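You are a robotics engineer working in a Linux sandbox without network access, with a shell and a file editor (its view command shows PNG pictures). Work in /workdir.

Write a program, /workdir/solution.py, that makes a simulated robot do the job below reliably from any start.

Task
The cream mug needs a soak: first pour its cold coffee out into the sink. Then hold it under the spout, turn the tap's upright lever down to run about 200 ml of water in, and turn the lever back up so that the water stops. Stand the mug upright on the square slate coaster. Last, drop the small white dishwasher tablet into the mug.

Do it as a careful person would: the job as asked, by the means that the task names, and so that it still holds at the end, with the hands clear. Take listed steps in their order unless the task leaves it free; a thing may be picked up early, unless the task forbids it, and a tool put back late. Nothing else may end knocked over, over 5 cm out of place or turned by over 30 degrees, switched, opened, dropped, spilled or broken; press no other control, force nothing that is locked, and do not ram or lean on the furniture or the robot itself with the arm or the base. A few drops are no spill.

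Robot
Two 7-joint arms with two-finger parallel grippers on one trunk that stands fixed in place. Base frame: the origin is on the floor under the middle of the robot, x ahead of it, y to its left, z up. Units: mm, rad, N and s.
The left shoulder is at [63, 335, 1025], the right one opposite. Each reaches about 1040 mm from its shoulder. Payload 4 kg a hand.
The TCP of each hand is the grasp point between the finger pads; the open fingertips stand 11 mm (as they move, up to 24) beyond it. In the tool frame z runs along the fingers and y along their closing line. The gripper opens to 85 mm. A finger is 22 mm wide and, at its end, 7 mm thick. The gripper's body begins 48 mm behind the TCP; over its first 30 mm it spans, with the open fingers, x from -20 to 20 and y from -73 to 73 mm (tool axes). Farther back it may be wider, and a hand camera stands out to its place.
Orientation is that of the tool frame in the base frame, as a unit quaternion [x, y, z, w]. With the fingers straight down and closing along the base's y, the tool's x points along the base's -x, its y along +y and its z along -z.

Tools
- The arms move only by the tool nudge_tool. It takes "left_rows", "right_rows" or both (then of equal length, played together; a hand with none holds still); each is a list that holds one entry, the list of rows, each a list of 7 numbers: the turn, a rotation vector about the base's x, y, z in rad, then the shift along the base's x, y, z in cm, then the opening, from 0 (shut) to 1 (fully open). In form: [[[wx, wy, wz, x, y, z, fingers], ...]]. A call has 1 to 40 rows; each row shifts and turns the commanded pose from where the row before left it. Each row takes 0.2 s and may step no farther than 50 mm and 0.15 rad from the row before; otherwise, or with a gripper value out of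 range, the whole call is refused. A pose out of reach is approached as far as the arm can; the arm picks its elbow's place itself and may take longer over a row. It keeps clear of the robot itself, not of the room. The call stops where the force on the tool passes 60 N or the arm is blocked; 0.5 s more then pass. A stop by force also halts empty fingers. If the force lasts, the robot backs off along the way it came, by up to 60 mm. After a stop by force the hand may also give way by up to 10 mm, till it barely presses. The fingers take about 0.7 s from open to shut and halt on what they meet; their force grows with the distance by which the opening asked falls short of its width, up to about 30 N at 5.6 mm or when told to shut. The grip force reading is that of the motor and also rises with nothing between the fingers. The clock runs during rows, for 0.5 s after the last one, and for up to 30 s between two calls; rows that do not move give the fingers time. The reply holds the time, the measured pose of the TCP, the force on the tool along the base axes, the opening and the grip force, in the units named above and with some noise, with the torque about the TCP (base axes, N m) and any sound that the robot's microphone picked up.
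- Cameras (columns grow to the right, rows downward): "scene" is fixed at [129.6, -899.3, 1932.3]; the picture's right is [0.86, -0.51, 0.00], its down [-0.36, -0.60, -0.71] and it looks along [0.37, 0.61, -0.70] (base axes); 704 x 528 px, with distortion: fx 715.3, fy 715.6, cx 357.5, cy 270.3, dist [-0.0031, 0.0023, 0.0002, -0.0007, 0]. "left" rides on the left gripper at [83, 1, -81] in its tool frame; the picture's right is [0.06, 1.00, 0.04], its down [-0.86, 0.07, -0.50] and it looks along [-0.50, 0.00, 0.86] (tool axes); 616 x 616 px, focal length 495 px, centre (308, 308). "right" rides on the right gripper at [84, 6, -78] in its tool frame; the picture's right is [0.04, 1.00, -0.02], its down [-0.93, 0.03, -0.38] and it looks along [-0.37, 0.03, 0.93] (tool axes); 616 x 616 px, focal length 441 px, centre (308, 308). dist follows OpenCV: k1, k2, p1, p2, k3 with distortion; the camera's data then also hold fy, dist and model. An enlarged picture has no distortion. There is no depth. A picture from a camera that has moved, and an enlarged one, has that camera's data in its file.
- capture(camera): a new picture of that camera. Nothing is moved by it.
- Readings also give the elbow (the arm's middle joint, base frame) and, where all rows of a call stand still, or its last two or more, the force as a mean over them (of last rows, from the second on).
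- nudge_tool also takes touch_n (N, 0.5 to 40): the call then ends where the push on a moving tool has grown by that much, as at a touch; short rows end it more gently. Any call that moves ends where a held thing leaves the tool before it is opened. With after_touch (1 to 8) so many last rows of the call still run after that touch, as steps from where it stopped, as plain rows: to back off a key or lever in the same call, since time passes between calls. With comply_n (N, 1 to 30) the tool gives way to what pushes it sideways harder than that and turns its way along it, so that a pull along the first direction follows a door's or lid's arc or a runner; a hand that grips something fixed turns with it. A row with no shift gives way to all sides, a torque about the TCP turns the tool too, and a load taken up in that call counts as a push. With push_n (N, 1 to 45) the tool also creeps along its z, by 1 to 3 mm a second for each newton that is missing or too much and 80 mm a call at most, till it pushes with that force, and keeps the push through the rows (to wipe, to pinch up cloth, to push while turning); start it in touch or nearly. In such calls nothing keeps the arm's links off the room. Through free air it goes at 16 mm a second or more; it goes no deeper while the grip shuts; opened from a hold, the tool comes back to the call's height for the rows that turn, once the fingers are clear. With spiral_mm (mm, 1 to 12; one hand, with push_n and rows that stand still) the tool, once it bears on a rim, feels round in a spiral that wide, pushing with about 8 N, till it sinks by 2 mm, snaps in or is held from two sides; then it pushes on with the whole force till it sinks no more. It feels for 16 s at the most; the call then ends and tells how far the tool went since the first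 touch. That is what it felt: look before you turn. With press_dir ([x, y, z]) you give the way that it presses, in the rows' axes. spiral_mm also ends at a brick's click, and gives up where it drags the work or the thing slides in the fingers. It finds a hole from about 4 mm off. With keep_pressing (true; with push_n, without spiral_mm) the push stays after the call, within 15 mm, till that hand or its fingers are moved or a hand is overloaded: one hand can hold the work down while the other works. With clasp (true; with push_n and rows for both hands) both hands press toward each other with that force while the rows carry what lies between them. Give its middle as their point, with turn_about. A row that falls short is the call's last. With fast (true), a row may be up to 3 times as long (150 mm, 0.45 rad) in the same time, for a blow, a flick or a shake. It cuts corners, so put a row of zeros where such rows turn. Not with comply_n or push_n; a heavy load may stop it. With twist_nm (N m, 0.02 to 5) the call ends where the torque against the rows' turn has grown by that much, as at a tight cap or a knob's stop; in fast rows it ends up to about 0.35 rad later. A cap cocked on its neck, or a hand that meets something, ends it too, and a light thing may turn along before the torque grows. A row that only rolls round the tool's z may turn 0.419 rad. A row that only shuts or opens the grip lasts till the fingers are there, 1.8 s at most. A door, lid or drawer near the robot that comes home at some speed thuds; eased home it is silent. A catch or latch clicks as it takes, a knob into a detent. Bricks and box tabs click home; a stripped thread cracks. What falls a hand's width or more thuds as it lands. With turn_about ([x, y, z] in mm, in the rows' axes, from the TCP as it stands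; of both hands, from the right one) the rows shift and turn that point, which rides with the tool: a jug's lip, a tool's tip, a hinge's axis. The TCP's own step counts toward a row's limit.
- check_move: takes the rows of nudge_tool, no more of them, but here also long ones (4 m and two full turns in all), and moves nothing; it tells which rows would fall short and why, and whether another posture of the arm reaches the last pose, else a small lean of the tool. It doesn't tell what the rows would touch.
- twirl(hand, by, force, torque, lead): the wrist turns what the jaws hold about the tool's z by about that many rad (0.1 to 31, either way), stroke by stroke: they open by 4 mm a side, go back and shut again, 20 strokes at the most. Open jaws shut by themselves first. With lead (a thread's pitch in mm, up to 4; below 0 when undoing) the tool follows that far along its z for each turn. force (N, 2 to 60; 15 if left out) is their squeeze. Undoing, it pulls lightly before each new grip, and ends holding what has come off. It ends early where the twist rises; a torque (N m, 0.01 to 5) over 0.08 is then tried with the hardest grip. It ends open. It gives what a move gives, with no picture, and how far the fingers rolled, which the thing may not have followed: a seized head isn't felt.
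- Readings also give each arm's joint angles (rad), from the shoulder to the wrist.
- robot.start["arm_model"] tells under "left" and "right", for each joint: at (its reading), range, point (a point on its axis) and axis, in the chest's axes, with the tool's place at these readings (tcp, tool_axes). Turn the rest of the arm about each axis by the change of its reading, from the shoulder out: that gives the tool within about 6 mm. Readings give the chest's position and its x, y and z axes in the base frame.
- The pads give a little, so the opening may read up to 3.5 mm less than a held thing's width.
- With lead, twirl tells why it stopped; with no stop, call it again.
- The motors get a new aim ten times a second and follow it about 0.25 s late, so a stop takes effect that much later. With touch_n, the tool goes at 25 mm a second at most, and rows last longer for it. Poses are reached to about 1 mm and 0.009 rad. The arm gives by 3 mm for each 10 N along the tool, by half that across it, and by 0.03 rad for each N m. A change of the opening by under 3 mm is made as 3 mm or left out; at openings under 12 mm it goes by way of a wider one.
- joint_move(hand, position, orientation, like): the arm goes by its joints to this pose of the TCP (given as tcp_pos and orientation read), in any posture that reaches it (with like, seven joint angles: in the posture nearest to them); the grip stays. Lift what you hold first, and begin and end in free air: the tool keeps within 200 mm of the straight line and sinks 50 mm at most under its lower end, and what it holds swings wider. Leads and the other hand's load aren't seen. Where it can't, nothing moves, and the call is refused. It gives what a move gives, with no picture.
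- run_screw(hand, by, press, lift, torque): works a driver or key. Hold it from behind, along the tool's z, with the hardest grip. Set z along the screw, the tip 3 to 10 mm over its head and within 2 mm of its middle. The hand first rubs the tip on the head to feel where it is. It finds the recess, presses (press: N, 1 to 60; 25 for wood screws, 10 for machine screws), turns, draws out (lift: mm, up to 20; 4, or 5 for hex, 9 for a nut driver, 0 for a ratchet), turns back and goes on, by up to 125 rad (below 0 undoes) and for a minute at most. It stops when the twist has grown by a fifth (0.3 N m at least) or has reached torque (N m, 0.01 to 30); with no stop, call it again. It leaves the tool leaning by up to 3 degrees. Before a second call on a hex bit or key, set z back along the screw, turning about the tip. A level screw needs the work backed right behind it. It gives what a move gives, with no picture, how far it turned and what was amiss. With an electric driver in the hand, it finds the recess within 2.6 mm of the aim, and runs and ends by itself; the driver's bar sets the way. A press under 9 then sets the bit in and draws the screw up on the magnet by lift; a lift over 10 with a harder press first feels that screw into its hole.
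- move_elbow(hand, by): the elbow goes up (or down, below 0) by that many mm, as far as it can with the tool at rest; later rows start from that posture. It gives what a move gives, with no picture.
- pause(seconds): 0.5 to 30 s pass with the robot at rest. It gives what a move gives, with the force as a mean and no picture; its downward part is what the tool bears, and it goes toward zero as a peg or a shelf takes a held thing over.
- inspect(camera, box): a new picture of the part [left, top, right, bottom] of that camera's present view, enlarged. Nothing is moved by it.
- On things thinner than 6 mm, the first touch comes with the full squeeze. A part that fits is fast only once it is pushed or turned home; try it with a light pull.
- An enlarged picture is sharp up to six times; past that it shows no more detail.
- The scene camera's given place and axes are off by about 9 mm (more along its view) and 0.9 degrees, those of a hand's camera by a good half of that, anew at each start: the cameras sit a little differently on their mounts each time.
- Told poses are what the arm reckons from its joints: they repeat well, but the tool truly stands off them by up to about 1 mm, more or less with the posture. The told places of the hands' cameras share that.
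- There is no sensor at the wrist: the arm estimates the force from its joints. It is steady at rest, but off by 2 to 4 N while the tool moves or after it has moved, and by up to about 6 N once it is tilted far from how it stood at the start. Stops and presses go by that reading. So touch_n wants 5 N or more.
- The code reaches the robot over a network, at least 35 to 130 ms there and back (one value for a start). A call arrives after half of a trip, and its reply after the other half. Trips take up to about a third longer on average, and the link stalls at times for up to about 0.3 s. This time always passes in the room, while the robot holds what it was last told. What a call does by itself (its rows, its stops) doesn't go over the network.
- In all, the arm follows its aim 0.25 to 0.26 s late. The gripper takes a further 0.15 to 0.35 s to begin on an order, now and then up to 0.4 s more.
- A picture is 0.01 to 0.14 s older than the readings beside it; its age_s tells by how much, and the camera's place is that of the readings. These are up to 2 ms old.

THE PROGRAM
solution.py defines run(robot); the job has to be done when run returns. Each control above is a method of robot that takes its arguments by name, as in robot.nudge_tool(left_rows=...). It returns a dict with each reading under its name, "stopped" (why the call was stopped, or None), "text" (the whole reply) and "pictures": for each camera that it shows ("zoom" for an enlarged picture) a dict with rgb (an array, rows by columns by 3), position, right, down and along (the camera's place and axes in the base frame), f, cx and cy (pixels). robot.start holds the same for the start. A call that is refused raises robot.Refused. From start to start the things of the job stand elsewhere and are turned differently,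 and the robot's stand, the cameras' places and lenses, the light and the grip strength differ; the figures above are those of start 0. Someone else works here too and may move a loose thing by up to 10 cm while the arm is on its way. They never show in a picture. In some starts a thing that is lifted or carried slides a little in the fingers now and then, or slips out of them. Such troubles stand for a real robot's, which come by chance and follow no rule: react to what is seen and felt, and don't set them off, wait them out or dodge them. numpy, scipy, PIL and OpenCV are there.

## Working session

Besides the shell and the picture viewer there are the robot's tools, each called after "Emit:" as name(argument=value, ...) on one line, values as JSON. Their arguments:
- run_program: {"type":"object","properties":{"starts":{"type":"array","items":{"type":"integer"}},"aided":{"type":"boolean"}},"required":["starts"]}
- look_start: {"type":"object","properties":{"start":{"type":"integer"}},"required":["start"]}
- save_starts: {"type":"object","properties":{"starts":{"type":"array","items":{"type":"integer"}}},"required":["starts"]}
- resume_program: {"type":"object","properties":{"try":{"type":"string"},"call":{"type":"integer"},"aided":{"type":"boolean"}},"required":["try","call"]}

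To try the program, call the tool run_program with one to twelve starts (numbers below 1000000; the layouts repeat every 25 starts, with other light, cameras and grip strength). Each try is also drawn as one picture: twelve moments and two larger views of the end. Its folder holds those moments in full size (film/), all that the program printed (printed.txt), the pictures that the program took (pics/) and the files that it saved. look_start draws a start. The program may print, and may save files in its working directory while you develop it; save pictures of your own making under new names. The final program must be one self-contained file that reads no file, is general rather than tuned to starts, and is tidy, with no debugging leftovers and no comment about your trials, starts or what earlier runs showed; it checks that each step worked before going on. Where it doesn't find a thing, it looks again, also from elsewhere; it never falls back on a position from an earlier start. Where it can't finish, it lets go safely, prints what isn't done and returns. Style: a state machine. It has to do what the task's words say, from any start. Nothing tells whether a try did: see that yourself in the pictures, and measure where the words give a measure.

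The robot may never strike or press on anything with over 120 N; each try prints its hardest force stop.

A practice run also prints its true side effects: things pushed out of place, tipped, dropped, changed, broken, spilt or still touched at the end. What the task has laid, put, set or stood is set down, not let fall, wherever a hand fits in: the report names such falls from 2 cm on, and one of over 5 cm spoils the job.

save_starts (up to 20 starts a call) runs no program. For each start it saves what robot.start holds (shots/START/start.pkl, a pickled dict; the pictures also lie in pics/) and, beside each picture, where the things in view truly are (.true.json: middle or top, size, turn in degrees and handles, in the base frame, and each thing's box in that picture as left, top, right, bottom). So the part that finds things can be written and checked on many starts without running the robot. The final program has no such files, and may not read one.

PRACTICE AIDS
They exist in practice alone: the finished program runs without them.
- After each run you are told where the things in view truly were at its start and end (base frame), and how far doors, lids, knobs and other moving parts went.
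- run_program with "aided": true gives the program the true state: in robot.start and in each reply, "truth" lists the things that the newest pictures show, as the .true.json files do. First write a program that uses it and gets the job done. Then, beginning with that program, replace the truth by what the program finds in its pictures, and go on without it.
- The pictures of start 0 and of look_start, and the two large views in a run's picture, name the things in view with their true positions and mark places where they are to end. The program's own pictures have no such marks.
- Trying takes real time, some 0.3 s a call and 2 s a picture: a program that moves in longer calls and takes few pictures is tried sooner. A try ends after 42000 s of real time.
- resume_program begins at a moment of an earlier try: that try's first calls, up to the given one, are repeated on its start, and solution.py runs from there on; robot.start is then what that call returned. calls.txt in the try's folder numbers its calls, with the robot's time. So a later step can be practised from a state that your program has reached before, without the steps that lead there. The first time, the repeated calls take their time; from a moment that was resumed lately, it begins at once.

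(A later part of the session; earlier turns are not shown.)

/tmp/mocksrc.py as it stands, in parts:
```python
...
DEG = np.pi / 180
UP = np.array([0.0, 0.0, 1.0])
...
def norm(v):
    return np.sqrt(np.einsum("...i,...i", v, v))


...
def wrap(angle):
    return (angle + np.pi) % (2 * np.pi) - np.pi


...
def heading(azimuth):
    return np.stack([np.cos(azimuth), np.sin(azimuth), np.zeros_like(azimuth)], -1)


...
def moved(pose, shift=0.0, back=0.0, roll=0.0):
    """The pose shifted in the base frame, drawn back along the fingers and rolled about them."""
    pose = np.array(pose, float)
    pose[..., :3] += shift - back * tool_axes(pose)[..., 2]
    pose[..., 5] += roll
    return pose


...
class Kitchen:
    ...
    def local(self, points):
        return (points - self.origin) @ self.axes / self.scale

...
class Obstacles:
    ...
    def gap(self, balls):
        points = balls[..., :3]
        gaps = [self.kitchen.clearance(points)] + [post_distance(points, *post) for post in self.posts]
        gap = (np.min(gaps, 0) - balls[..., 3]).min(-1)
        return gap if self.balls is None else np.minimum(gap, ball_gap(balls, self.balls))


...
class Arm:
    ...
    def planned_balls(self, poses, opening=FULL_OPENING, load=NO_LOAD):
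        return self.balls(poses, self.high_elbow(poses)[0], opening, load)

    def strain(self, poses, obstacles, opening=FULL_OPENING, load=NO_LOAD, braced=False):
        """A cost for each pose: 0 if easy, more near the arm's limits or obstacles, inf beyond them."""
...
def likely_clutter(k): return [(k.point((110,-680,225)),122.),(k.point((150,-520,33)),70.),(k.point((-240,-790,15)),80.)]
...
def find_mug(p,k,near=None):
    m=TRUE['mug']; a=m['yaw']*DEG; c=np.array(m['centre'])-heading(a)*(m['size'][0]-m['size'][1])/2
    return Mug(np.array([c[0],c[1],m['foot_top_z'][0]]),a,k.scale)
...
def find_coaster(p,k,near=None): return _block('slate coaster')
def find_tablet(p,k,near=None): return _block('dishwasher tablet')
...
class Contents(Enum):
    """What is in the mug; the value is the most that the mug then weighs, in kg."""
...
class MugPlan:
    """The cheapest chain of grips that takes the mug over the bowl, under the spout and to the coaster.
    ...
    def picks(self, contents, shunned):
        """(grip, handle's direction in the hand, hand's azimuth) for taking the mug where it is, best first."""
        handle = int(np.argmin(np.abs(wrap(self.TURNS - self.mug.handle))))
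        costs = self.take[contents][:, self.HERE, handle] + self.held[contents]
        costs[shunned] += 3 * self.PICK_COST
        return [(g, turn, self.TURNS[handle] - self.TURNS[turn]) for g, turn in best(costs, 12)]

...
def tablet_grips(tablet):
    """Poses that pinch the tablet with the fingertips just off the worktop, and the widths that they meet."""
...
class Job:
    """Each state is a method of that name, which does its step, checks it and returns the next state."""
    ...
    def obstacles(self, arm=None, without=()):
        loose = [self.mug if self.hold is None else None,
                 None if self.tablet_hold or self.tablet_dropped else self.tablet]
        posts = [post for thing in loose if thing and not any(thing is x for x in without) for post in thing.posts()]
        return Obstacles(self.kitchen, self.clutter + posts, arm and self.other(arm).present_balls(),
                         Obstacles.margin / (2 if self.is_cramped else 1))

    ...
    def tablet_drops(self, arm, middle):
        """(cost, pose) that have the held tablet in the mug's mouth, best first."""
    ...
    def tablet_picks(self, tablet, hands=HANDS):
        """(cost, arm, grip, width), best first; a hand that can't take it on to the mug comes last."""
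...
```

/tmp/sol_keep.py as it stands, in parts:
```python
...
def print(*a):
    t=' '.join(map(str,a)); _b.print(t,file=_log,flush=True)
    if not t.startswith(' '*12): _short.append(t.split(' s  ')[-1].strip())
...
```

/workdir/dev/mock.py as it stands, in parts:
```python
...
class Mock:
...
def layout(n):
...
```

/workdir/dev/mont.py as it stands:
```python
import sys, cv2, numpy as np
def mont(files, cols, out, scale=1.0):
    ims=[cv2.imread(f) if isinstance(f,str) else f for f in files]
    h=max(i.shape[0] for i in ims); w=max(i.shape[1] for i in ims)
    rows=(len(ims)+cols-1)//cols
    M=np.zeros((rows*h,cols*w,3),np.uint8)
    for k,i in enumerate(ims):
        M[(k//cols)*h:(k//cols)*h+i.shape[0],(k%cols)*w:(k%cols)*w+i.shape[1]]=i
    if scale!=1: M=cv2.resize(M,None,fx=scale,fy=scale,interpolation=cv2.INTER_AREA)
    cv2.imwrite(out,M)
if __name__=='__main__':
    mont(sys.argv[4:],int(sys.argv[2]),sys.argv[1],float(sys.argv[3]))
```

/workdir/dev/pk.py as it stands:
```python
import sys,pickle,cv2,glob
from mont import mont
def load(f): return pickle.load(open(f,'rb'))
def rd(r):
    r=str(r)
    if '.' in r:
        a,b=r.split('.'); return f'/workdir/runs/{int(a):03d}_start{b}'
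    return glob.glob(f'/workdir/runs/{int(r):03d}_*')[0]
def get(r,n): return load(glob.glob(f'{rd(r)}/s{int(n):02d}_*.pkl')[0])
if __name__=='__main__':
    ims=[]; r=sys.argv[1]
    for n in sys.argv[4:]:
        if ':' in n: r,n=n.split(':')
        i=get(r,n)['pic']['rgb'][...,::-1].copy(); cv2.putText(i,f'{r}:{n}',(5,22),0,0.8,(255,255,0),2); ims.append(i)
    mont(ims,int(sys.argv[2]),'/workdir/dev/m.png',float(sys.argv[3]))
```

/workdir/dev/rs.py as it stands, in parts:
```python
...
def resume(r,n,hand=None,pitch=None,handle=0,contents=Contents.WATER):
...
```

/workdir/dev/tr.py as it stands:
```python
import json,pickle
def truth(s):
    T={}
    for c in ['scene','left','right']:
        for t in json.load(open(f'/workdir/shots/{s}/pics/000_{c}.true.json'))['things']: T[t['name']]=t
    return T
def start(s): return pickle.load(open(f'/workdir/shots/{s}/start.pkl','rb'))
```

View /workdir/runs/023_start105/film.png

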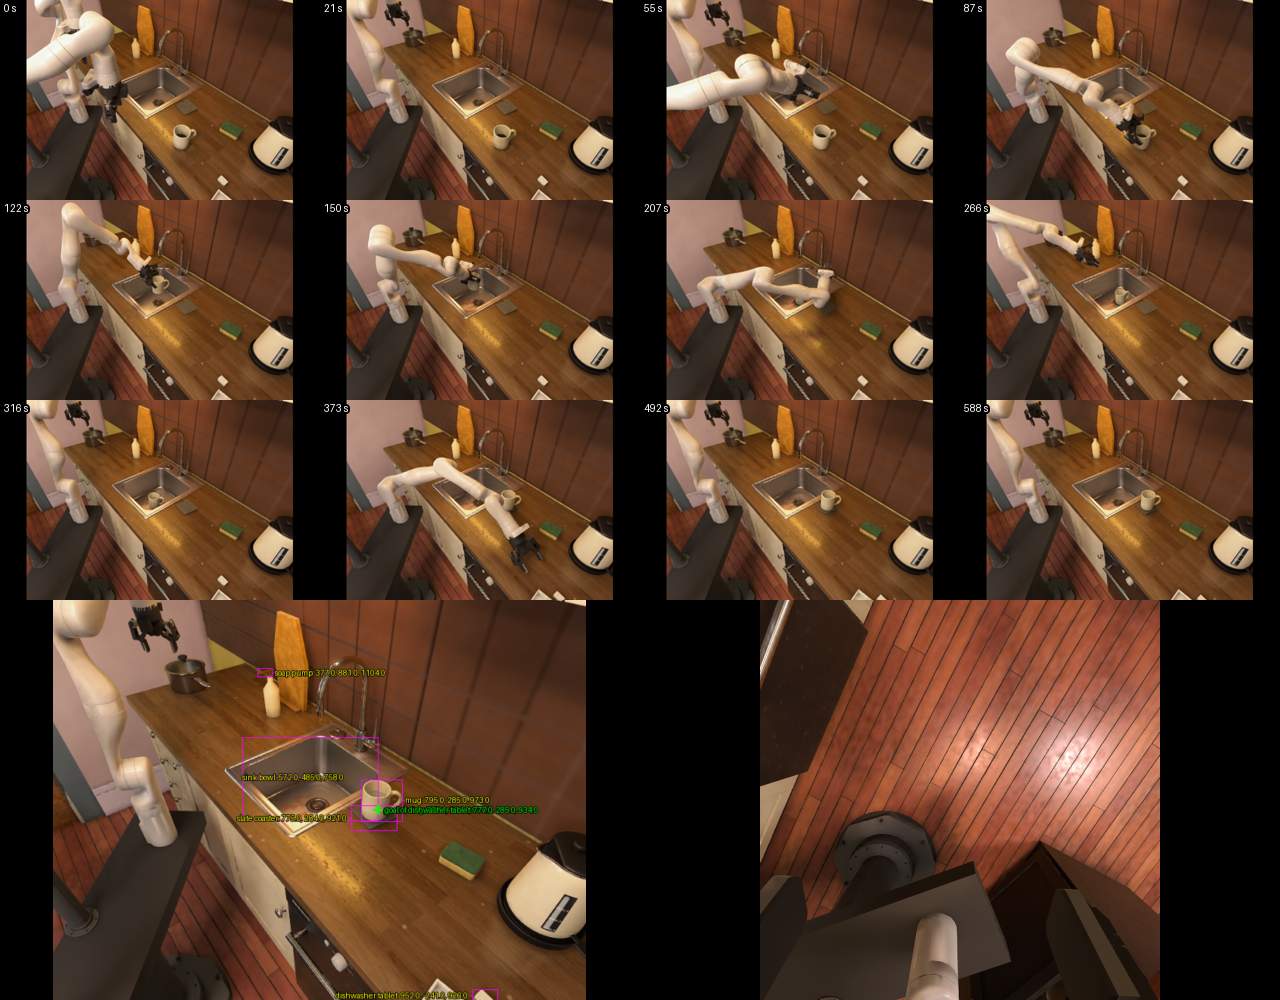

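```bash
cd /workdir/dev && cat rs.py && cut -c1-260 mock.py && cut -c1-200 p3_stub.py
```

```text
"""resume a debug run's moment in the kinematic mock"""
from mock import *
from pk import load,rd
import glob
def resume(r,n,hand=None,pitch=None,handle=0,contents=Contents.WATER):
    d=load(glob.glob(f'{rd(r)}/s{n:02d}_*.pkl')[0]); st=load(rd(r)+'/start.pkl'); j=d['job']; k=Kitchen(**j['kitchen'])
    _,T=layout(int(r.split('.')[1])%25); m=Mock(st,T); m.k=k
    for h in HANDS: m.q[h]=np.array(d['state'][h+'_joint angles']); m.w[h]=d['state'][h+'_opening']
    J=Job(m); J.link.readings.update(m.rep(0)); J.kitchen=k; J.surveyed=True; J.clutter=d['clutter']; J.contents=contents
    J.mug=j['mug'] and Mug(**j['mug']); J.coaster=j['coaster'] and Block(**j['coaster']); J.tablet=j['tablet'] and Block(**j['tablet'])
    for h,a in J.arms.items(): a.attitude=m.pose(a.tcp,a.axes)[3:]; a.load=Load(d['loads'][h],contents.value if h==hand else 0); a.grip=0 if h==hand else a.opening/85
    if hand:
        g=list(itertools.product(HANDS,MugPlan.PITCHES)).index((hand,pitch*DEG)); a=J.arms[hand]
        hb=a.load.balls[-4,:3]@tool_axes(make_pose(np.zeros(3),0.,pitch*DEG)).T; handle=azimuth_of(hb-3*heading(0.))
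        J.hold=Hold(a,g,int(round(handle/DEG/10))%36,pitch*DEG,handle,*d['hold'])
    return m,J
"""Kinematic stand-in for the robot, to test the planner on many layouts."""
import sys,io,contextlib,time as _t,copy
src=''.join(open(f'/workdir/dev/{p}.py').read() for p in ['p1_base','p2_arm','p3_stub','p4_plan','p5_job','p6_stub','p7_debug'])
open('/tmp/mocksrc.py','w').write(src); exec(compile(src,'/tmp/mocksrc.py','exec'))
from tr import truth,start
time.sleep=lambda s:TRUE["robot"].rep(s)
class Mock:
    MOCK=1
    class Refused(Exception): pass
    def __init__(s,st,T):
        s.T=T; s.t=0; TRUE.clear(); TRUE.update(T); s.k=true_kitchen()
        T['tap lever']={'name':'tap lever','now':0,'handles':[s.k.point(Kitchen.LEVER_GRIP)]}
        s.start=dict(st,truth=list(T.values())); L=Link(s); s.A={h:Arm(L,h) for h in HANDS}
        s.q={h:np.array(st[h+'_joint angles']) for h in HANDS}; s.w={h:85. for h in HANDS}; s.held={h:None for h in HANDS}; s.water=0; s.mingap=99; s.short=0; s.picks=0; s.lv=None; s.jm=0; s.br=0; s.M=0
    def rep(s,dt):
        s.t+=dt; s.water+=dt*1.7*s.T['tap lever']['now']; d={'stopped':None,'time_s':round(s.t,1),'truth':list(s.T.values())}
        for h in HANDS:
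            t,R,P,_=s.A[h].forward(s.q[h]); F=[0,0,-s.water/102]
            d.update({h+'_tcp_pos':t,h+'_orientation':Rotation.from_matrix(R).as_quat(),h+'_joint angles':s.q[h],h+'_elbow':P[3],h+'_opening':s.w[h],h+'_wrist_force':F,h+'_mean force':F})
        return d
    def pose(s,t,R):
        az=azimuth_of(R[:,2]) if abs(R[2,2])<0.9999 else 0.; p=make_pose(t,az,np.arcsin(np.clip(-R[2,2],-1,1))); x=R[:,0]@tool_axes(p); p[5]=np.arctan2(x[1],x[0]); return p
    def capture(s,camera): return dict(s.rep(0.1),pictures={})
    def pause(s,seconds): return s.rep(seconds+0.5)
    def move_elbow(s,hand,by):
        a=s.A[hand]; t,R,P,A=a.forward(s.q[hand]); p=s.pose(t,R); z0=P[3][2]; s.br+=by<0
        for i in range(60):
            t,R,P,A=a.forward(s.q[hand]); n=np.linalg.svd(np.vstack([np.cross(A,t-P).T,300*A.T]))[2][-1]
            c=[a.inverse(s.q[hand]+0.05*g*n,p) for g in(1,-1)]; c=max(c,key=lambda c:c[1][2]*by)
            if (c[1][2]-P[3][2])*np.sign(by)<=0.05 or c[2]>1 or abs(P[3][2]-z0)>abs(by): break
            s.q[hand]=c[0]
        return s.rep(2)
    def joint_move(s,hand,position,orientation,like):
        s.jm+=1
        s.q[hand],_,e=s.A[hand].inverse(np.array(like),s.pose(np.array(position),Rotation.from_quat(orientation).as_matrix())); assert e<2; return s.rep(8)
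    def nudge_tool(s,left_rows=None,right_rows=None,**k):
        h='left' if left_rows else 'right'; rows=np.array((left_rows or right_rows)[0]); a=s.A[h]
        assert len(rows)<=40 and norm(rows[:,:3]).max()<=0.15 and norm(rows[:,3:6]).max()<=5,(len(rows),norm(rows[:,:3]).max(),norm(rows[:,3:6]).max())
        t,R,_,_=a.forward(s.q[h]); o=HANDS[1-HANDS.index(h)]; to,Ro,Po,_=s.A[o].forward(s.q[o]); ob=Obstacles(s.k,likely_clutter(s.k)[:1],s.A[o].balls(s.pose(to,Ro),Po[3],s.w[o],a.load))
        for r in rows:
            t=t+10*r[3:6]; R=rotation(r[:3])@R; p=s.pose(t,R); s.q[h],el,e=a.inverse(s.q[h],p); s.short=max(s.short,e)
            s.M=max(s.M,a.moment(p,el,a.load.mass)); g=ob.gap(a.balls(p,el,s.w[h],a.load))
            if g<min(s.mingap,0): print('            GAP',g)
            s.mingap=min(s.mingap,g); H=s.held[h]
            if r[6]*85>s.w[h]: s.held[h]=None; s.w[h]=r[6]*85
            elif H=='lever':
                d=(t-s.lv)@s.k.axes; s.T['tap lever']['now']=max(0,np.arctan2(-d[0],d[2]+85)/DEG)
            elif H:
                m=s.T[H[0]]; c=t+R@H[1]; m['centre']=c; m['yaw']=azimuth_of(R@H[2])/DEG; m['foot_top_z']=[round(c[2]-m['size'][2]/2),round(c[2]+m['size'][2]/2)]
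                if H[0]=='mug' and abs(p[5])>1.5 and p[4]<1.2: s.water=0
                l=s.k.local(c); floor=s.k.top-(170*s.k.scale if abs(l[0])<185 and abs(l[1])<168 else 0)
                if 'touch_n' in k and m['foot_top_z'][0]<=floor: return dict(s.rep(0.5),stopped='touch')
            elif r[6]*85<s.w[h]:
                s.w[h]=r[6]*85
                for n,rad in(('dishwasher tablet',30),('mug',45)):
                    m=s.T[n]
                    if r[6]==0 and norm(np.array(m['centre'])-t)<rad:
                        s.held[h]=(n,(m['centre']-t)@R,heading(m['yaw']*DEG)@R); s.picks+=1
                        s.w[h]=m['size'][1] if n=='mug' or abs(s.held[h][2][1])<0.5 else m['size'][0]
                if r[6]==0 and norm(t-s.k.point(Kitchen.LEVER_GRIP))<20: s.held[h]='lever'; s.w[h]=11.; s.lv=t
            s.rep(0.2)
        return s.rep(0.5)
def layout(n):
    st=start(n%25); T=copy.deepcopy(truth(n%25))
    if n<25: return st,T
    rng=np.random.default_rng(n); TRUE.update(T); k=true_kitchen()
    rob=k.local(np.zeros(3))*k.scale+rng.uniform(-1,1,3)*[12,40,0]; yaw=k.yaw+rng.uniform(-4,4)*DEG
    o=-rotation(UP*yaw)@rob; T['sink bowl']['centre']=[o[0],o[1],0]; T['sink bowl']['yaw']=yaw/DEG-90; k=true_kitchen(); P=[]
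    for name,lo,hi,far in(('mug',(-270,-600),(30,-260),950),('slate coaster',(-150,-520),(235,-280),980),('dishwasher tablet',(-295,-700),(95,-250),900)):
        while 1:
            p=k.point([*rng.uniform(lo,hi),0])
            if all(norm(p-q)>115 for q in P) and all(norm(p[:2]-t[:2])>r+40 for t,r in likely_clutter(k)) and min(norm(p[:2]-[60,y]) for y in(330,-330))<far: break
        P.append(p); T[name]['centre'][:2]=p[:2]; T[name]['yaw']=rng.uniform(-180,180)
    return st,T
if __name__=='__main__':
    ns=eval(sys.argv[1])
    import signal
    def _alarm(*a): signal.alarm(1); raise TimeoutError()
    signal.signal(signal.SIGALRM,_alarm)
    for n in ns:
        st,T=layout(n); m=Mock(st,T); buf=io.StringIO(); t0=_t.time(); signal.alarm(50)
        if len(ns)==1: print({n:m.k.local(np.array(T[n]['centre'])).round() for n in ('mug','slate coaster','dishwasher tablet')},T['mug']['yaw']-m.k.yaw/DEG, m.k.local(np.zeros(3)),m.k.yaw/DEG)
        try:
            with contextlib.redirect_stdout(buf): run(m)
        except Exception as e:
            if len(ns)==1: raise
            print(n,'EXC',repr(e)[:100]); continue
        finally:
            signal.alarm(0)
            if len(ns)==1: print(buf.getvalue())
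        o=buf.getvalue().split('\n'); why=[o[i-1].strip() for i,l in enumerate(o) if 'RECOVER' in l]
        lv=[l.split('lever: ')[1].split(' #')[0]+l.split(']')[1].split('err')[0] for l in o if 'to the lever:' in l][:1]
        print(n,f'yaw {m.k.yaw/DEG:.0f} t {m.t:.0f} cpu {_t.time()-t0:.0f} picks {m.picks} jm {m.jm} br {m.br} M {m.M:.0f} gap {m.mingap:.0f} short {m.short:.0f} water {m.water:.0f}',*lv,'STAND' if any('FILL_ST' in l for l in o) else '',o[-2][:60],why[:2],flus
TRUE={}
SINK_RIM=(0,0,205)
def note(*a): pass
@dataclass
class Mount:
    position: np.ndarray
    axes: np.ndarray
@dataclass
class Inside:
    rim: np.ndarray
    axis: np.ndarray
    volume: float = None
    is_dark: bool = False
class Pic:
    def without(s,*a): return s
class Eyes:
    def __init__(s,link,arms):
        s.link=link; s.arms=arms; s.mounts={}; TRUE.clear(); TRUE['robot']=link.robot
        for h,a in arms.items():
            c=link.readings['pictures'][h]
            s.mounts[h]=Mount((c['position']-a.tcp)@a.axes,a.axes.T@np.c_[c['right'],c['down'],c['along']])
        for t in link.readings['truth']: TRUE[t['name']]=t
    def snap(s,name):
        for t in s.link.call('capture',camera=name)['truth']: TRUE[t['name']]=t
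        return Pic()
    def measure_kitchen(s,pictures,k): return k
    def align_scene(s,*a): pass
def true_kitchen():
    k=TRUE['sink bowl']; return Kitchen(np.array([*k['centre'][:2],k['foot_top_z'][1]]),(k['yaw']+90)*DEG,(k['size'][0]+k['size'][1])/727)
def find_sink(p): return true_kitchen()
def post_bodies(*a): return []
def mug_bodies(*a): return []
def likely_clutter(k): return [(k.point((110,-680,225)),122.),(k.point((150,-520,33)),70.),(k.point((-240,-790,15)),80.)]
def find_clutter(p,k): return likely_clutter(k)
def find_mug(p,k,near=None):
    m=TRUE['mug']; a=m['yaw']*DEG; c=np.array(m['centre'])-heading(a)*(m['size'][0]-m['size'][1])/2
    return Mug(np.array([c[0],c[1],m['foot_top_z'][0]]),a,k.scale)
def _block(n):
    m=TRUE.get(n); return m and Block(np.array([*m['centre'][:2],m['foot_top_z'][1]]),m['yaw']*DEG,np.array(m['size']))
def find_coaster(p,k,near=None): return _block('slate coaster')
def find_tablet(p,k,near=None): return _block('dishwasher tablet')
def look_into_standing(p,m): return look_into_held(p,1,m.rim)
def look_into_held(p,scale,rim,axis=UP,across=None): return Inside(rim,axis,TRUE['robot'].water)
def holds_tablet(*a): return True
def lever_turn(*a): return TRUE['tap lever']['now']*DEG
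def find_lever(p,k,most): return np.zeros(3),min(most,TRUE['tap lever']['now']*DEG)
```

```bash
cd /workdir/dev && cat > mc.py <<'EOF'
from mock import *
what=sys.argv[1]; tot=bad=0
for n in eval(sys.argv[2]):
    st,T=layout(n); m=Mock(st,T); J=Job(m); k=J.kitchen=m.k; J.clutter=likely_clutter(k)
    base=dict(mug=find_mug(0,k),coaster=find_coaster(0,k),tablet=find_tablet(0,k)); out=[]
    pos=lambda t:t.foot if isinstance(t,Mug) else t.top
    R=dict(mug=55,coaster=60,tablet=22)
    for a,d in itertools.product(np.arange(0,360,45 if what!='tablet' else 30),(55,95)):
        th=dict(base); sh=d*heading(a*DEG+k.yaw); t=th[what]; th[what]=replace(t,**{'foot' if what=='mug' else 'top':pos(t)+sh}); p=pos(th[what]); l=k.local(p)
        if any(norm((p-pos(th[o]))[:2])<R[what]+R[o] for o in th if o!=what and not(o=='mug')) or any(norm((p-t)[:2])<r+R[what]-10 for t,r in J.clutter) or l[0]<-318+R[what] or l[0]>310-R[what] or l[1]>-200-R[what]: continue
        J.mug,J.coaster,J.tablet=th['mug'],th['coaster'],th['tablet']; tot+=1
        if what=='tablet':
            J.mug=replace(J.mug,foot=J.coaster.top,handle=k.yaw); ok=len(J.tablet_picks(J.tablet))
        else:
            ok=len(MugPlan(J.arms,J.mug,J.coaster,J.obstacles(without=[J.mug])).picks(Contents.SLOPS,[]))
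            if ok and what=='coaster':
                J.mug=replace(J.mug,foot=J.coaster.top,handle=k.yaw); ok=any(J.tablet_drops(a_,np.array([0,0,18.])) for a_ in J.arms.values()) or None
        if not ok: bad+=1; out.append((int(a),d,int(l[0]),int(l[1]),ok))
    if out: print(n,out,flush=True)
print(what,bad,'of',tot)
EOF
export OMP_NUM_THREADS=1; python3 mc.py tablet "range(25)"; (timeout 500 python3 mc.py mug "range(25)" > /tmp/a.txt & timeout 500 python3 mc.py coaster "range(25)" > /tmp/b.txt; wait); cat /tmp/a.txt /tmp/b.txt
```

```text
13 [(30, 95, 174, -419, 0)]
16 [(0, 55, 14, -481, 0), (0, 95, 54, -481, 0), (30, 55, 6, -453, 0), (90, 55, -40, -426, 0), (300, 95, 6, -563, 0), (330, 95, 41, -528, 0)]
20 [(0, 55, 24, -534, 0), (0, 95, 64, -534, 0)]
24 [(0, 95, 17, -503, 0), (300, 95, -28, -584, 0), (330, 95, 5, -550, 0)]
tablet 12 of 495
7 [(0, 55, -79, -580, 0), (0, 95, -40, -580, 0), (270, 55, -132, -634, 0), (270, 95, -132, -673, 0), (315, 55, -95, -618, 0), (315, 95, -67, -646, 0)]
mug 6 of 251
1 [(0, 55, 234, -322, 0), (45, 55, 217, -282, 0), (315, 95, 246, -391, 0)]
22 [(0, 95, 246, -369, 0)]
coaster 4 of 285
```

```bash
cd /workdir/dev && cat > /tmp/t1.py <<'EOF'
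from rs import *
m,J=resume('23.105',51); k=J.kitchen
print([(k.local(t).round().tolist(),round(r)) for t,r in J.clutter]); print(k.local(J.tablet.top),(J.tablet.yaw-k.yaw)/DEG,k.scale)
g,w=tablet_grips(J.tablet); ob=J.obstacles(without=[J.tablet]); a=J.arms['right']
for p in g:
    print(round(wrap(p[3]-k.yaw)/DEG),round(p[4]/DEG),[ (round(float(a.strain(q[None],ob,62.)[0]),1),round(float(a.strain(q[None],Obstacles(k,[]),62.)[0]),1),round(float(ob.gap(a.planned_balls(q,62.))))) for q in (p,moved(p,back=70),moved(p,38*UP))])
EOF
PYTHONPATH=. python3 /tmp/t1.py; python3 pk.py 23.105 2 1 49 50
```

```text
Traceback (most recent call last):
  File "/tmp/t1.py", line 1, in <module>
    from rs import *
  File "/workdir/dev/rs.py", line 2, in <module>
    from mock import *
  File "/workdir/dev/mock.py", line 4, in <module>
    open('/tmp/mocksrc.py','w').write(src); exec(compile(src,'/tmp/mocksrc.py','exec'))
                                            ~~~~^^^^^^^^^^^^^^^^^^^^^^^^^^^^^^^^^^^^^^^
  File "/tmp/mocksrc.py", line 14, in <module>
    import cv2
ModuleNotFoundError: No module named 'cv2'
```

View /workdir/dev/m.png

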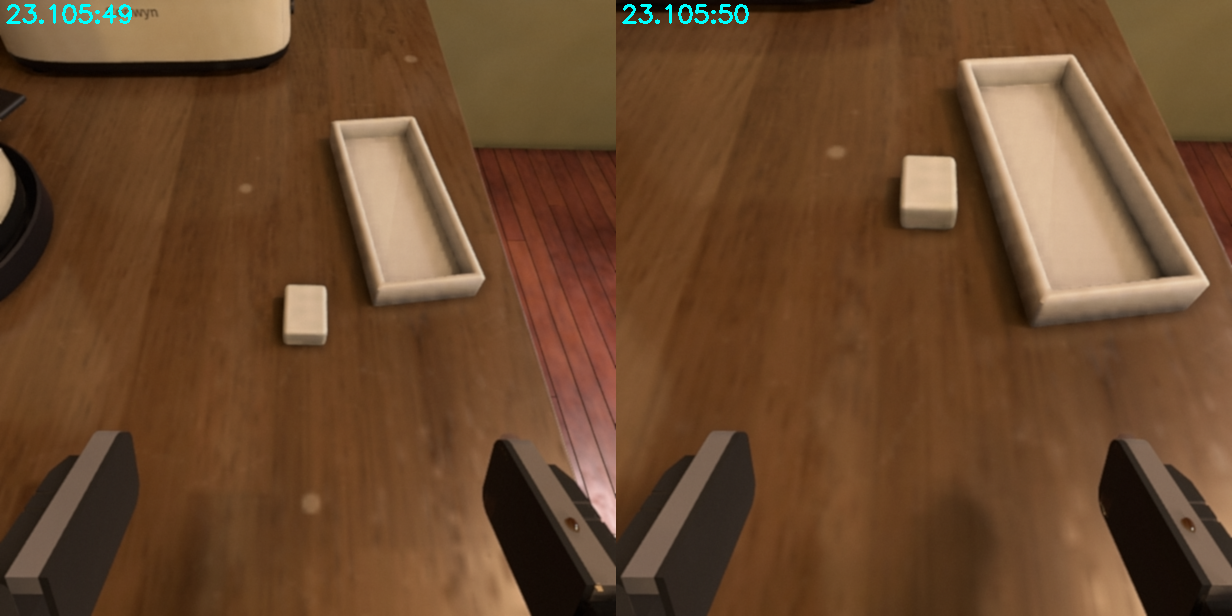

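```bash
cd /workdir/dev && cp /tmp/t1.py t1.py && python3 t1.py; sed -n '/^def find_clutter/,/^def [a-z_]*(.*$/p' p3_vision.py | head -70; grep -n "^def \|^class " p3_vision.py
```

```text
[([98.0, -748.0, 221.0], 122), ([-238.0, -775.0, 32.0], 47), ([82.0, -565.0, 32.0], 42), ([-253.0, -735.0, 32.0], 41), ([67.0, -530.0, 32.0], 28), ([-213.0, -815.0, 32.0], 27)]
[-170.6 -772.9   16.1] -1.3809335280904858 1.0200157475960139
-1 90 [(inf, inf, 5), (inf, inf, 48), (inf, inf, 35)]
-1 75 [(inf, inf, 2), (inf, inf, 64), (inf, inf, 35)]
-1 60 [(inf, inf, -2), (inf, inf, 56), (inf, inf, 33)]
-1 45 [(inf, 0.4, -8), (0.1, 0.1, 41), (0.6, 0.5, 29)]
-1 32 [(inf, 0.3, -14), (0.2, 0.1, 24), (0.2, 0.1, 24)]
89 90 [(inf, inf, -5), (inf, inf, 65), (inf, inf, 33)]
89 75 [(inf, inf, -4), (inf, inf, 26), (inf, inf, 34)]
89 60 [(inf, inf, -31), (inf, inf, -30), (inf, inf, -16)]
89 45 [(inf, inf, -52), (inf, inf, -35), (inf, inf, -36)]
89 32 [(inf, inf, -51), (inf, inf, -49), (inf, inf, -51)]
179 90 [(inf, inf, 5), (inf, inf, 57), (inf, inf, 35)]
179 75 [(inf, inf, 10), (inf, inf, 50), (inf, inf, 38)]
179 60 [(inf, inf, -7), (inf, inf, -4), (inf, inf, 14)]
179 45 [(inf, inf, -56), (inf, inf, -54), (inf, inf, -39)]
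179 32 [(inf, inf, -106), (inf, inf, -103), (inf, inf, -82)]
-91 90 [(inf, inf, -5), (inf, inf, 24), (inf, inf, 24)]
-91 75 [(inf, inf, -4), (inf, inf, 64), (inf, inf, 34)]
-91 60 [(inf, inf, -5), (inf, inf, 56), (inf, inf, 33)]
-91 45 [(inf, inf, -9), (inf, inf, 42), (inf, inf, 29)]
-91 32 [(inf, inf, -14), (inf, inf, 29), (inf, inf, 24)]
def find_clutter(pictures, kitchen):
    """Posts that cover the kettle and whatever else that is pale or green lies beside the sink."""
    kettle = find_kettle(pictures, kitchen)
    posts = [] if kettle is None else [(kettle, 122.0)]
    cell = 5
    grid, odd = search_grid(kitchen, None, cell, 20.0), []
    for picture in pictures:
        tones = picture.without(post_bodies([(top, 96) for top, _ in posts], kitchen)).tone(grid)
        odd.append(np.maximum(tones[..., 0] - median(tones[..., 0], None) - 0.55, -0.1 - tones[..., 1]))
    covered = ndimage.binary_closing((np.fmin.reduce(odd) > 0) & is_open_worktop(kitchen, grid), iterations=2)
    depth = cell * ndimage.distance_transform_edt(covered)
    depth *= ndimage.binary_propagation(depth > 25, mask=depth > 10)
    while depth.max() > 0 and len(posts) < 16:
        index = np.unravel_index(np.argmax(depth), depth.shape)
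        posts.append((grid[index] + 12 * UP, depth[index] + 12))
        depth[norm(grid - grid[index]) < depth[index] + 8] = 0
    return posts


# The lever

def lever_rods(kitchen, angles):
5:class Picture:
118:def plainness(matches, least=0.5):
123:def median(values, axis=0):
128:def fit(pictures, outline, guess, spread, reaches=(6, 4, 2.5, 2), start=None):
151:def path_strokes(corners, parts=1):
158:def ring_strokes(count):
163:def tube_strokes(middle, radius, picture):
173:def hide(outline, hidden):
180:class Mount:
186:def fingertip(opening):
191:def pad_outline(opening):
201:def finger_bodies(opening):
213:def rounded_strokes(front, back, half_width, radius, height):
228:def sink_outline(kitchen, picture):
235:def peaks(scores, count, size):
241:def find_sink(picture):
267:class Eyes:
344:def search_grid(kitchen, near, cell, level=0.0):
353:def is_open_worktop(kitchen, points):
359:def evidence(pictures, outline, middles, cell):
372:def behind_mug(points, foot, scale, picture):
380:def lip_outline(rims, axes, scale, picture, count):
388:def mug_outline(feet, scale, picture, count=40):
398:def mug_bodies(mug):
404:def mug_tone(mug, picture):
408:def find_handle(pictures, mug, trust):
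423:def find_mug(pictures, kitchen, near=None):
447:class Inside:
455:def level_outline(rim, axes, scale, heights, picture):
465:class Mouth:
537:def look_into_standing(picture, mug):
543:def look_into_held(picture, scale, rim, axis, across):
549:def box_outline(tops, yaws, size, picture, parts):
563:def fit_box(pictures, grid, yaws, size, cell, count):
574:def surest(found, least):
579:def find_coaster(pictures, kitchen, near=None):
596:def find_tablet(pictures, kitchen, near=None):
617:def holds_tablet(picture, mug):
632:def post_bodies(posts, kitchen):
637:def find_kettle(pictures, kitchen):
650:def find_clutter(pictures, kitchen):
671:def lever_rods(kitchen, angles):
678:def find_lever(pictures, kitchen, most_angle):
690:def lever_turn(before, after, kitchen):
```

```bash
cd /workdir/dev && grep -n "CARRY\b" p4_plan.py p5_job.py | head; grep -n "LEVER_GRIP" p*.py mock.py | cut -c1-160; sed -n '/^def lever_rods/,$p' p3_vision.py; sed -n 1,40p p1_base.py; sed -n 74,96p p1_base.py
```

```text
p4_plan.py:5:CARRY = 60.0            # high enough that a mug which has slid down to its lip still clears the coaster
p5_job.py:462:        arm.load = replace(arm.load, balls=mug_balls(self.mug, grip, hold.handle, CARRY - LIFT))
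p5_job.py:616:                above = moved(down, CARRY * UP)
p1_base.py:133:    LEVER_PIVOT, LEVER_GRIP = (233.0, -64.5, 53.0), (233.0, -64.5, 138.0)
p4_plan.py:44:    spoke = kitchen.point(Kitchen.LEVER_GRIP) - kitchen.point(Kitchen.LEVER_PIVOT)
p4_plan.py:63:    grips = make_pose(kitchen.point(Kitchen.LEVER_GRIP), kitchen.yaw + slant, pitch)
p5_job.py:36:        spoke = self.kitchen.point(Kitchen.LEVER_GRIP) - self.kitchen.point(Kitchen.LEVER_PIVOT)
mock.py:12:        T['tap lever']={'name':'tap lever','now':0,'handles':[s.k.point(Kitchen.LEVER_GRIP)]}
mock.py:60:                if r[6]==0 and norm(t-s.k.point(Kitchen.LEVER_GRIP))<20: s.held[h]='lever'; s.w[h]=11.; s.lv=t
def lever_rods(kitchen, angles):
    """Strokes along the middle of the lever's rod, for each of these angles."""
    pivot = kitchen.point(Kitchen.LEVER_PIVOT)
    rod = path_strokes(kitchen.point(Kitchen.LEVER_ROD) - pivot, 24)
    return pivot + np.array([rod @ rotation(-angle * kitchen.axes[:, 1]).T for angle in angles])


def find_lever(pictures, kitchen, most_angle):
    """The lever's shift from where the kitchen has it and its angle, or None. Chrome shows streaks along the rod."""
    offsets, angles = np.linspace(-6, 6, 25), np.arange(0, most_angle + 1e-6, DEG / 2)
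    shifts = np.outer(offsets, pictures[-1].axes[:, 0])
    rods = lever_rods(kitchen, angles) + shifts[:, None, None, None]
    inner, outer = (np.mean([plainness(p.match(tube_strokes(rods, radius, p), 2)) for p in pictures for radius in radii], 0)
                    for radii in ((1, 3, 4, 5), (7, 8, 9)))
    scores = inner - 0.7 * outer - 0.002 * offsets[:, None] ** 2
    i, j = np.unravel_index(np.argmax(scores), scores.shape)
    return (shifts[i], angles[j]) if scores.max() > 0.22 else None


def lever_turn(before, after, kitchen):
    """By how much the lever has turned between two pictures from about the same place."""
    def pattern(picture, angles):
        points = lever_rods(kitchen, angles)[..., None, :] + np.outer(np.linspace(-8, 8, 49), picture.axes[:, 0])
        tones = picture.sample(picture.tones, picture.project(points))
        return unit((tones - tones.mean(-2, keepdims=True)).reshape(len(angles), -1))

    angles = np.arange(-2, 30, 0.1) * DEG
    return angles[np.argmax(pattern(after, angles) @ pattern(before, [0.0])[0])]


"""Soak the mug: pour its coffee out, run in 200 ml of water, stand it on the coaster, add the tablet.

Units are mm, rad, N and s. A pose is the array (x, y, z, azimuth, pitch, roll) of a TCP in the
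base frame: the fingers point along the azimuth and dip by the pitch, and with no roll the hand
camera is on top. The job itself is the state machine in class Job, at the end of the file.
"""
import copy
import itertools
import time
from contextlib import suppress
from dataclasses import dataclass, replace
from enum import Enum, auto

import cv2
import numpy as np
from scipy import ndimage
from scipy.spatial.transform import Rotation

DEG = np.pi / 180
UP = np.array([0.0, 0.0, 1.0])
HANDS = ("left", "right")
FULL_OPENING = 85.0


class Setback(Exception):
    """A step did not work as planned."""
    weight = 1      # how much of the job's patience it uses up


class NoWay(Setback):
    """No clear path was found."""


class Lost(Setback):
    """A search from all sides did not find a thing."""
    weight = 4


# ---------------------------------------------------------------------------------- geometry

def make_pose(position, azimuth, pitch, roll=0.0):
    position = np.asarray(position, float)
    return np.stack(np.broadcast_arrays(*np.moveaxis(position, -1, 0), azimuth, pitch, roll), -1)


def tool_axes(pose):
    """The tool's x, y and z axes as the columns of a matrix."""
    ahead, pitch, roll = heading(pose[..., 3]), pose[..., 4:5], pose[..., 5:6]
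    z = ahead * np.cos(pitch) - UP * np.sin(pitch)
    x = ahead * np.sin(pitch) + UP * np.cos(pitch)
    y = np.cross(z, x)
    return np.stack([x * np.cos(roll) + y * np.sin(roll), y * np.cos(roll) - x * np.sin(roll), z], -1)


def moved(pose, shift=0.0, back=0.0, roll=0.0):
    """The pose shifted in the base frame, drawn back along the fingers and rolled about them."""
    pose = np.array(pose, float)
    pose[..., :3] += shift - back * tool_axes(pose)[..., 2]
    pose[..., 5] += roll
    return pose


def from_tool(pose, points):
```

```bash
cd /workdir && cut -c1-200 runs/023_start123/log.txt | sed -n '1,/PICK_MUG/p' | grep -v "\. snap" | head -30; cut -c1-200 runs/023_start123/log.txt | sed -n '/PICK_TABLET/,$p' | grep -v "\. snap"; cut -c1-200 runs/023_start121/log.txt | sed -n '/DROP_TABLET/,$p' | grep -v "\. snap"
```

```text
   0.0 s  SURVEY
            to a viewpoint: left #0/10 at [-169.   50.  329.] az -16 pitch 40 err 1.0 q [-1.5 -0.2  0.5  1.8 -0.8  1.4  1.5]
            to a viewpoint: left #0/10 at [-169.   51.  328.] az -16 pitch 40 err 0.3 q [-1.5 -0.2  0.5  1.8 -0.8  1.4  1.5]
            to a viewpoint: right #0/10 at [-273. -175.  315.] az 27 pitch 20 err 0.8 q [ 1.2  0.6 -0.3  1.2  0.6  0.2 -0.4]
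          the right arm stopped: the hand fell short of its aim
  46.5 s  RECOVER
  46.5 s  SURVEY
            to a viewpoint: left #0/10 at [-151.   96.  328.] az -31 pitch 40 err 0.9 q [-1.8  0.1  0.3  1.5 -0.9  1.7  1.7]
            to a viewpoint: left #0/10 at [-170.   50.  328.] az -16 pitch 40 err 0.6 q [-1.7 -0.1  0.3  1.7 -0.8  1.4  1.5]
            to a viewpoint: right #0/10 at [-217. -241.  315.] az 42 pitch 20 err 1.6 q [ 0.9  0.8 -0.4  0.9 -0.6  0.5  1. ]
            to a viewpoint: right #0/10 at [-272. -177.  315.] az 27 pitch 20 err 1.5 q [ 1.4  0.6  0.1  1.2 -0.5  0.2  0.5]
               . kitchen [0.82, 0.83, 0.82, 0.86, 0.83, 0.85, 0.85, 0.88] [14.6 -4.4 -1.6  0.  -0.  -1.5 -2.3 -3.1  0.   0.   0.  10.3  1.8  3.7 -0.   0.   0. ]
            to a viewpoint: right #0/20 at [-234. -420.  301.] az 9 pitch 30 err 0.8 q [ 1.2  0.6  0.3  1.1 -0.5  0.5  0.4]
            to a viewpoint: right #0/20 at [-335. -354.  310.] az -3 pitch 40 err 1.1 q [ 1.7  0.5  0.8  1.2 -0.1  0.8 -0.2]
            to a viewpoint: right #0/20 at [-254. -531.  337.] az -17 pitch 40 err 0.6 q [ 1.3  0.7  0.7  0.7 -0.3  1.  -0.2]
               . mug False [(83, 0.91, array([-269., -438.,    0.])), (1, 0.07, array([-300., -711.,    0.]))]
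               . tablet False [(66, 0.79, array([ -99., -428.,   15.])), (4, 0.53, array([-105., -429.,   26.])), (-3, 0.48, array([-105., -429.,   36.])), (-48, 0.19, array([ -29., -486.,   16.]))]
               . coaster False [(39, 0.98, array([ 240., -345.,    6.])), (4, 0.66, array([ 251., -248.,    6.])), (-2, 0.46, array([ 179., -587.,    6.]))]
  96.2 s  PICK_MUG
 327.1 s  PICK_TABLET
            to the tablet: left #0/6 at [-148. -391.  169.] az 46 pitch 90 err 0.8 q [-0.7  0.4 -0.6  1.4  0.2  1.5 -1.7]
               . tablet True [(22, 0.84, array([-101., -429.,   15.])), (7, 0.54, array([-101., -423.,   36.])), (6, 0.53, array([-100., -425.,   25.]))]
               . tablet True [(16, 0.79, array([-101., -429.,   15.])), (8, 0.59, array([ -99., -427.,   35.])), (-4, 0.32, array([ -97., -430.,   25.]))]
 346.2 s  DROP_TABLET
          found no clear way over the mug
 362.3 s  RECOVER
 362.3 s  DROP_TABLET
            over the mug: left #5/10 at [ 227. -347.  143.] az 3 pitch 55 err 2.3 q [-0.7  0.8 -0.6  0.9  0.9  1.1 -0.8]
               . mug True [(21, 0.77, array([ 243., -348.,    8.])), (-18, 0.23, array([ 219., -359.,    6.]))]
 395.1 s  CHECK_MUG
            to a viewpoint: left #0/11 at [ 173. -328.  168.] az -17 pitch 50 err 0.5 q [-1.   0.6 -0.8  1.3  0.8  0.7 -0.5]
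               . mug True [(26, 0.9, array([ 240., -345.,    6.])), (0, 0.45, array([ 228., -352.,    5.]))]
               . inside 0.92 0.75 [0.5 0.1 1.6] [-0. -0.] 217 0.24
The job is done.
               . kitchen [282.5 797.6 900.5] 52.119236498554095 0.9845041090051925
 361.4 s  DROP_TABLET
            !! 366.0 nudge_tool heard: thud
            !! 366.0 nudge_tool stopped in row 20 (right hand): the held thing left the tool; the commanded pose is now the measured one
          the right arm stopped: stopped in row 20 (right hand): the held thing left the tool; the commanded pose is now the measured one
 366.0 s  RECOVER
 375.4 s  CHECK_MUG
            to a viewpoint: right #0/20 at [ -31. -412.  221.] az -5 pitch 60 err 1.4 q [-0.2  0.6 -0.3  1.1  0.2  1.  -0.1]
               . mug True [(17, 0.87, array([  -1., -392.,    6.])), (-12, 0.15, array([  22., -416.,    5.]))]
               . inside 0.88 0.63 [-0.   0.1  0.5] [ 0. -0.] 207 0.3
 379.6 s  PICK_TABLET
               . tablet False [(15, 0.7, array([-195., -362.,   16.])), (7, 0.53, array([-193., -368.,   36.])), (3, 0.45, array([-190., -370.,   26.])), (-4, 0.3, array([-215., -213.,   26.]))]
            to the tablet: right #0/10 at [-195. -361.  183.] az 81 pitch 90 err 0.7 q [-0.3  0.6 -0.6  1.1  0.3  1.6  1.2]
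               . tablet True [(16, 0.78, array([-195., -358.,   16.])), (4, 0.49, array([-198., -353.,   26.])), (1, 0.43, array([-197., -360.,   36.]))]
               . tablet True [(12, 0.7, array([-195., -357.,   16.])), (4, 0.5, array([-198., -350.,   26.])), (0, 0.39, array([-196., -353.,   36.]))]
 396.2 s  DROP_TABLET
            over the mug: right #0/10 at [ -10. -391.  147.] az -5 pitch 65 err 0.4 q [-0.1  0.7 -0.3  1.   0.2  1.  -0.1]
               . mug True [(16, 0.64, array([   1., -392.,    5.])), (-20, 0.21, array([   5., -368.,    6.]))]
 413.1 s  CHECK_MUG
            to a viewpoint: right #0/20 at [ -33. -411.  221.] az -5 pitch 60 err 0.6 q [-0.2  0.6 -0.3  1.1  0.2  1.  -0.1]
               . mug True [(17, 0.87, array([  -1., -392.,    6.])), (-12, 0.15, array([  22., -416.,    6.]))]
               . inside 0.87 0.64 [-0.1  0.1  0.6] [ 0. -0.] 229 0.3
The job is done.
               . kitchen [745.5  46.1 883.9] 4.481182866814958 0.9662326843983251
```

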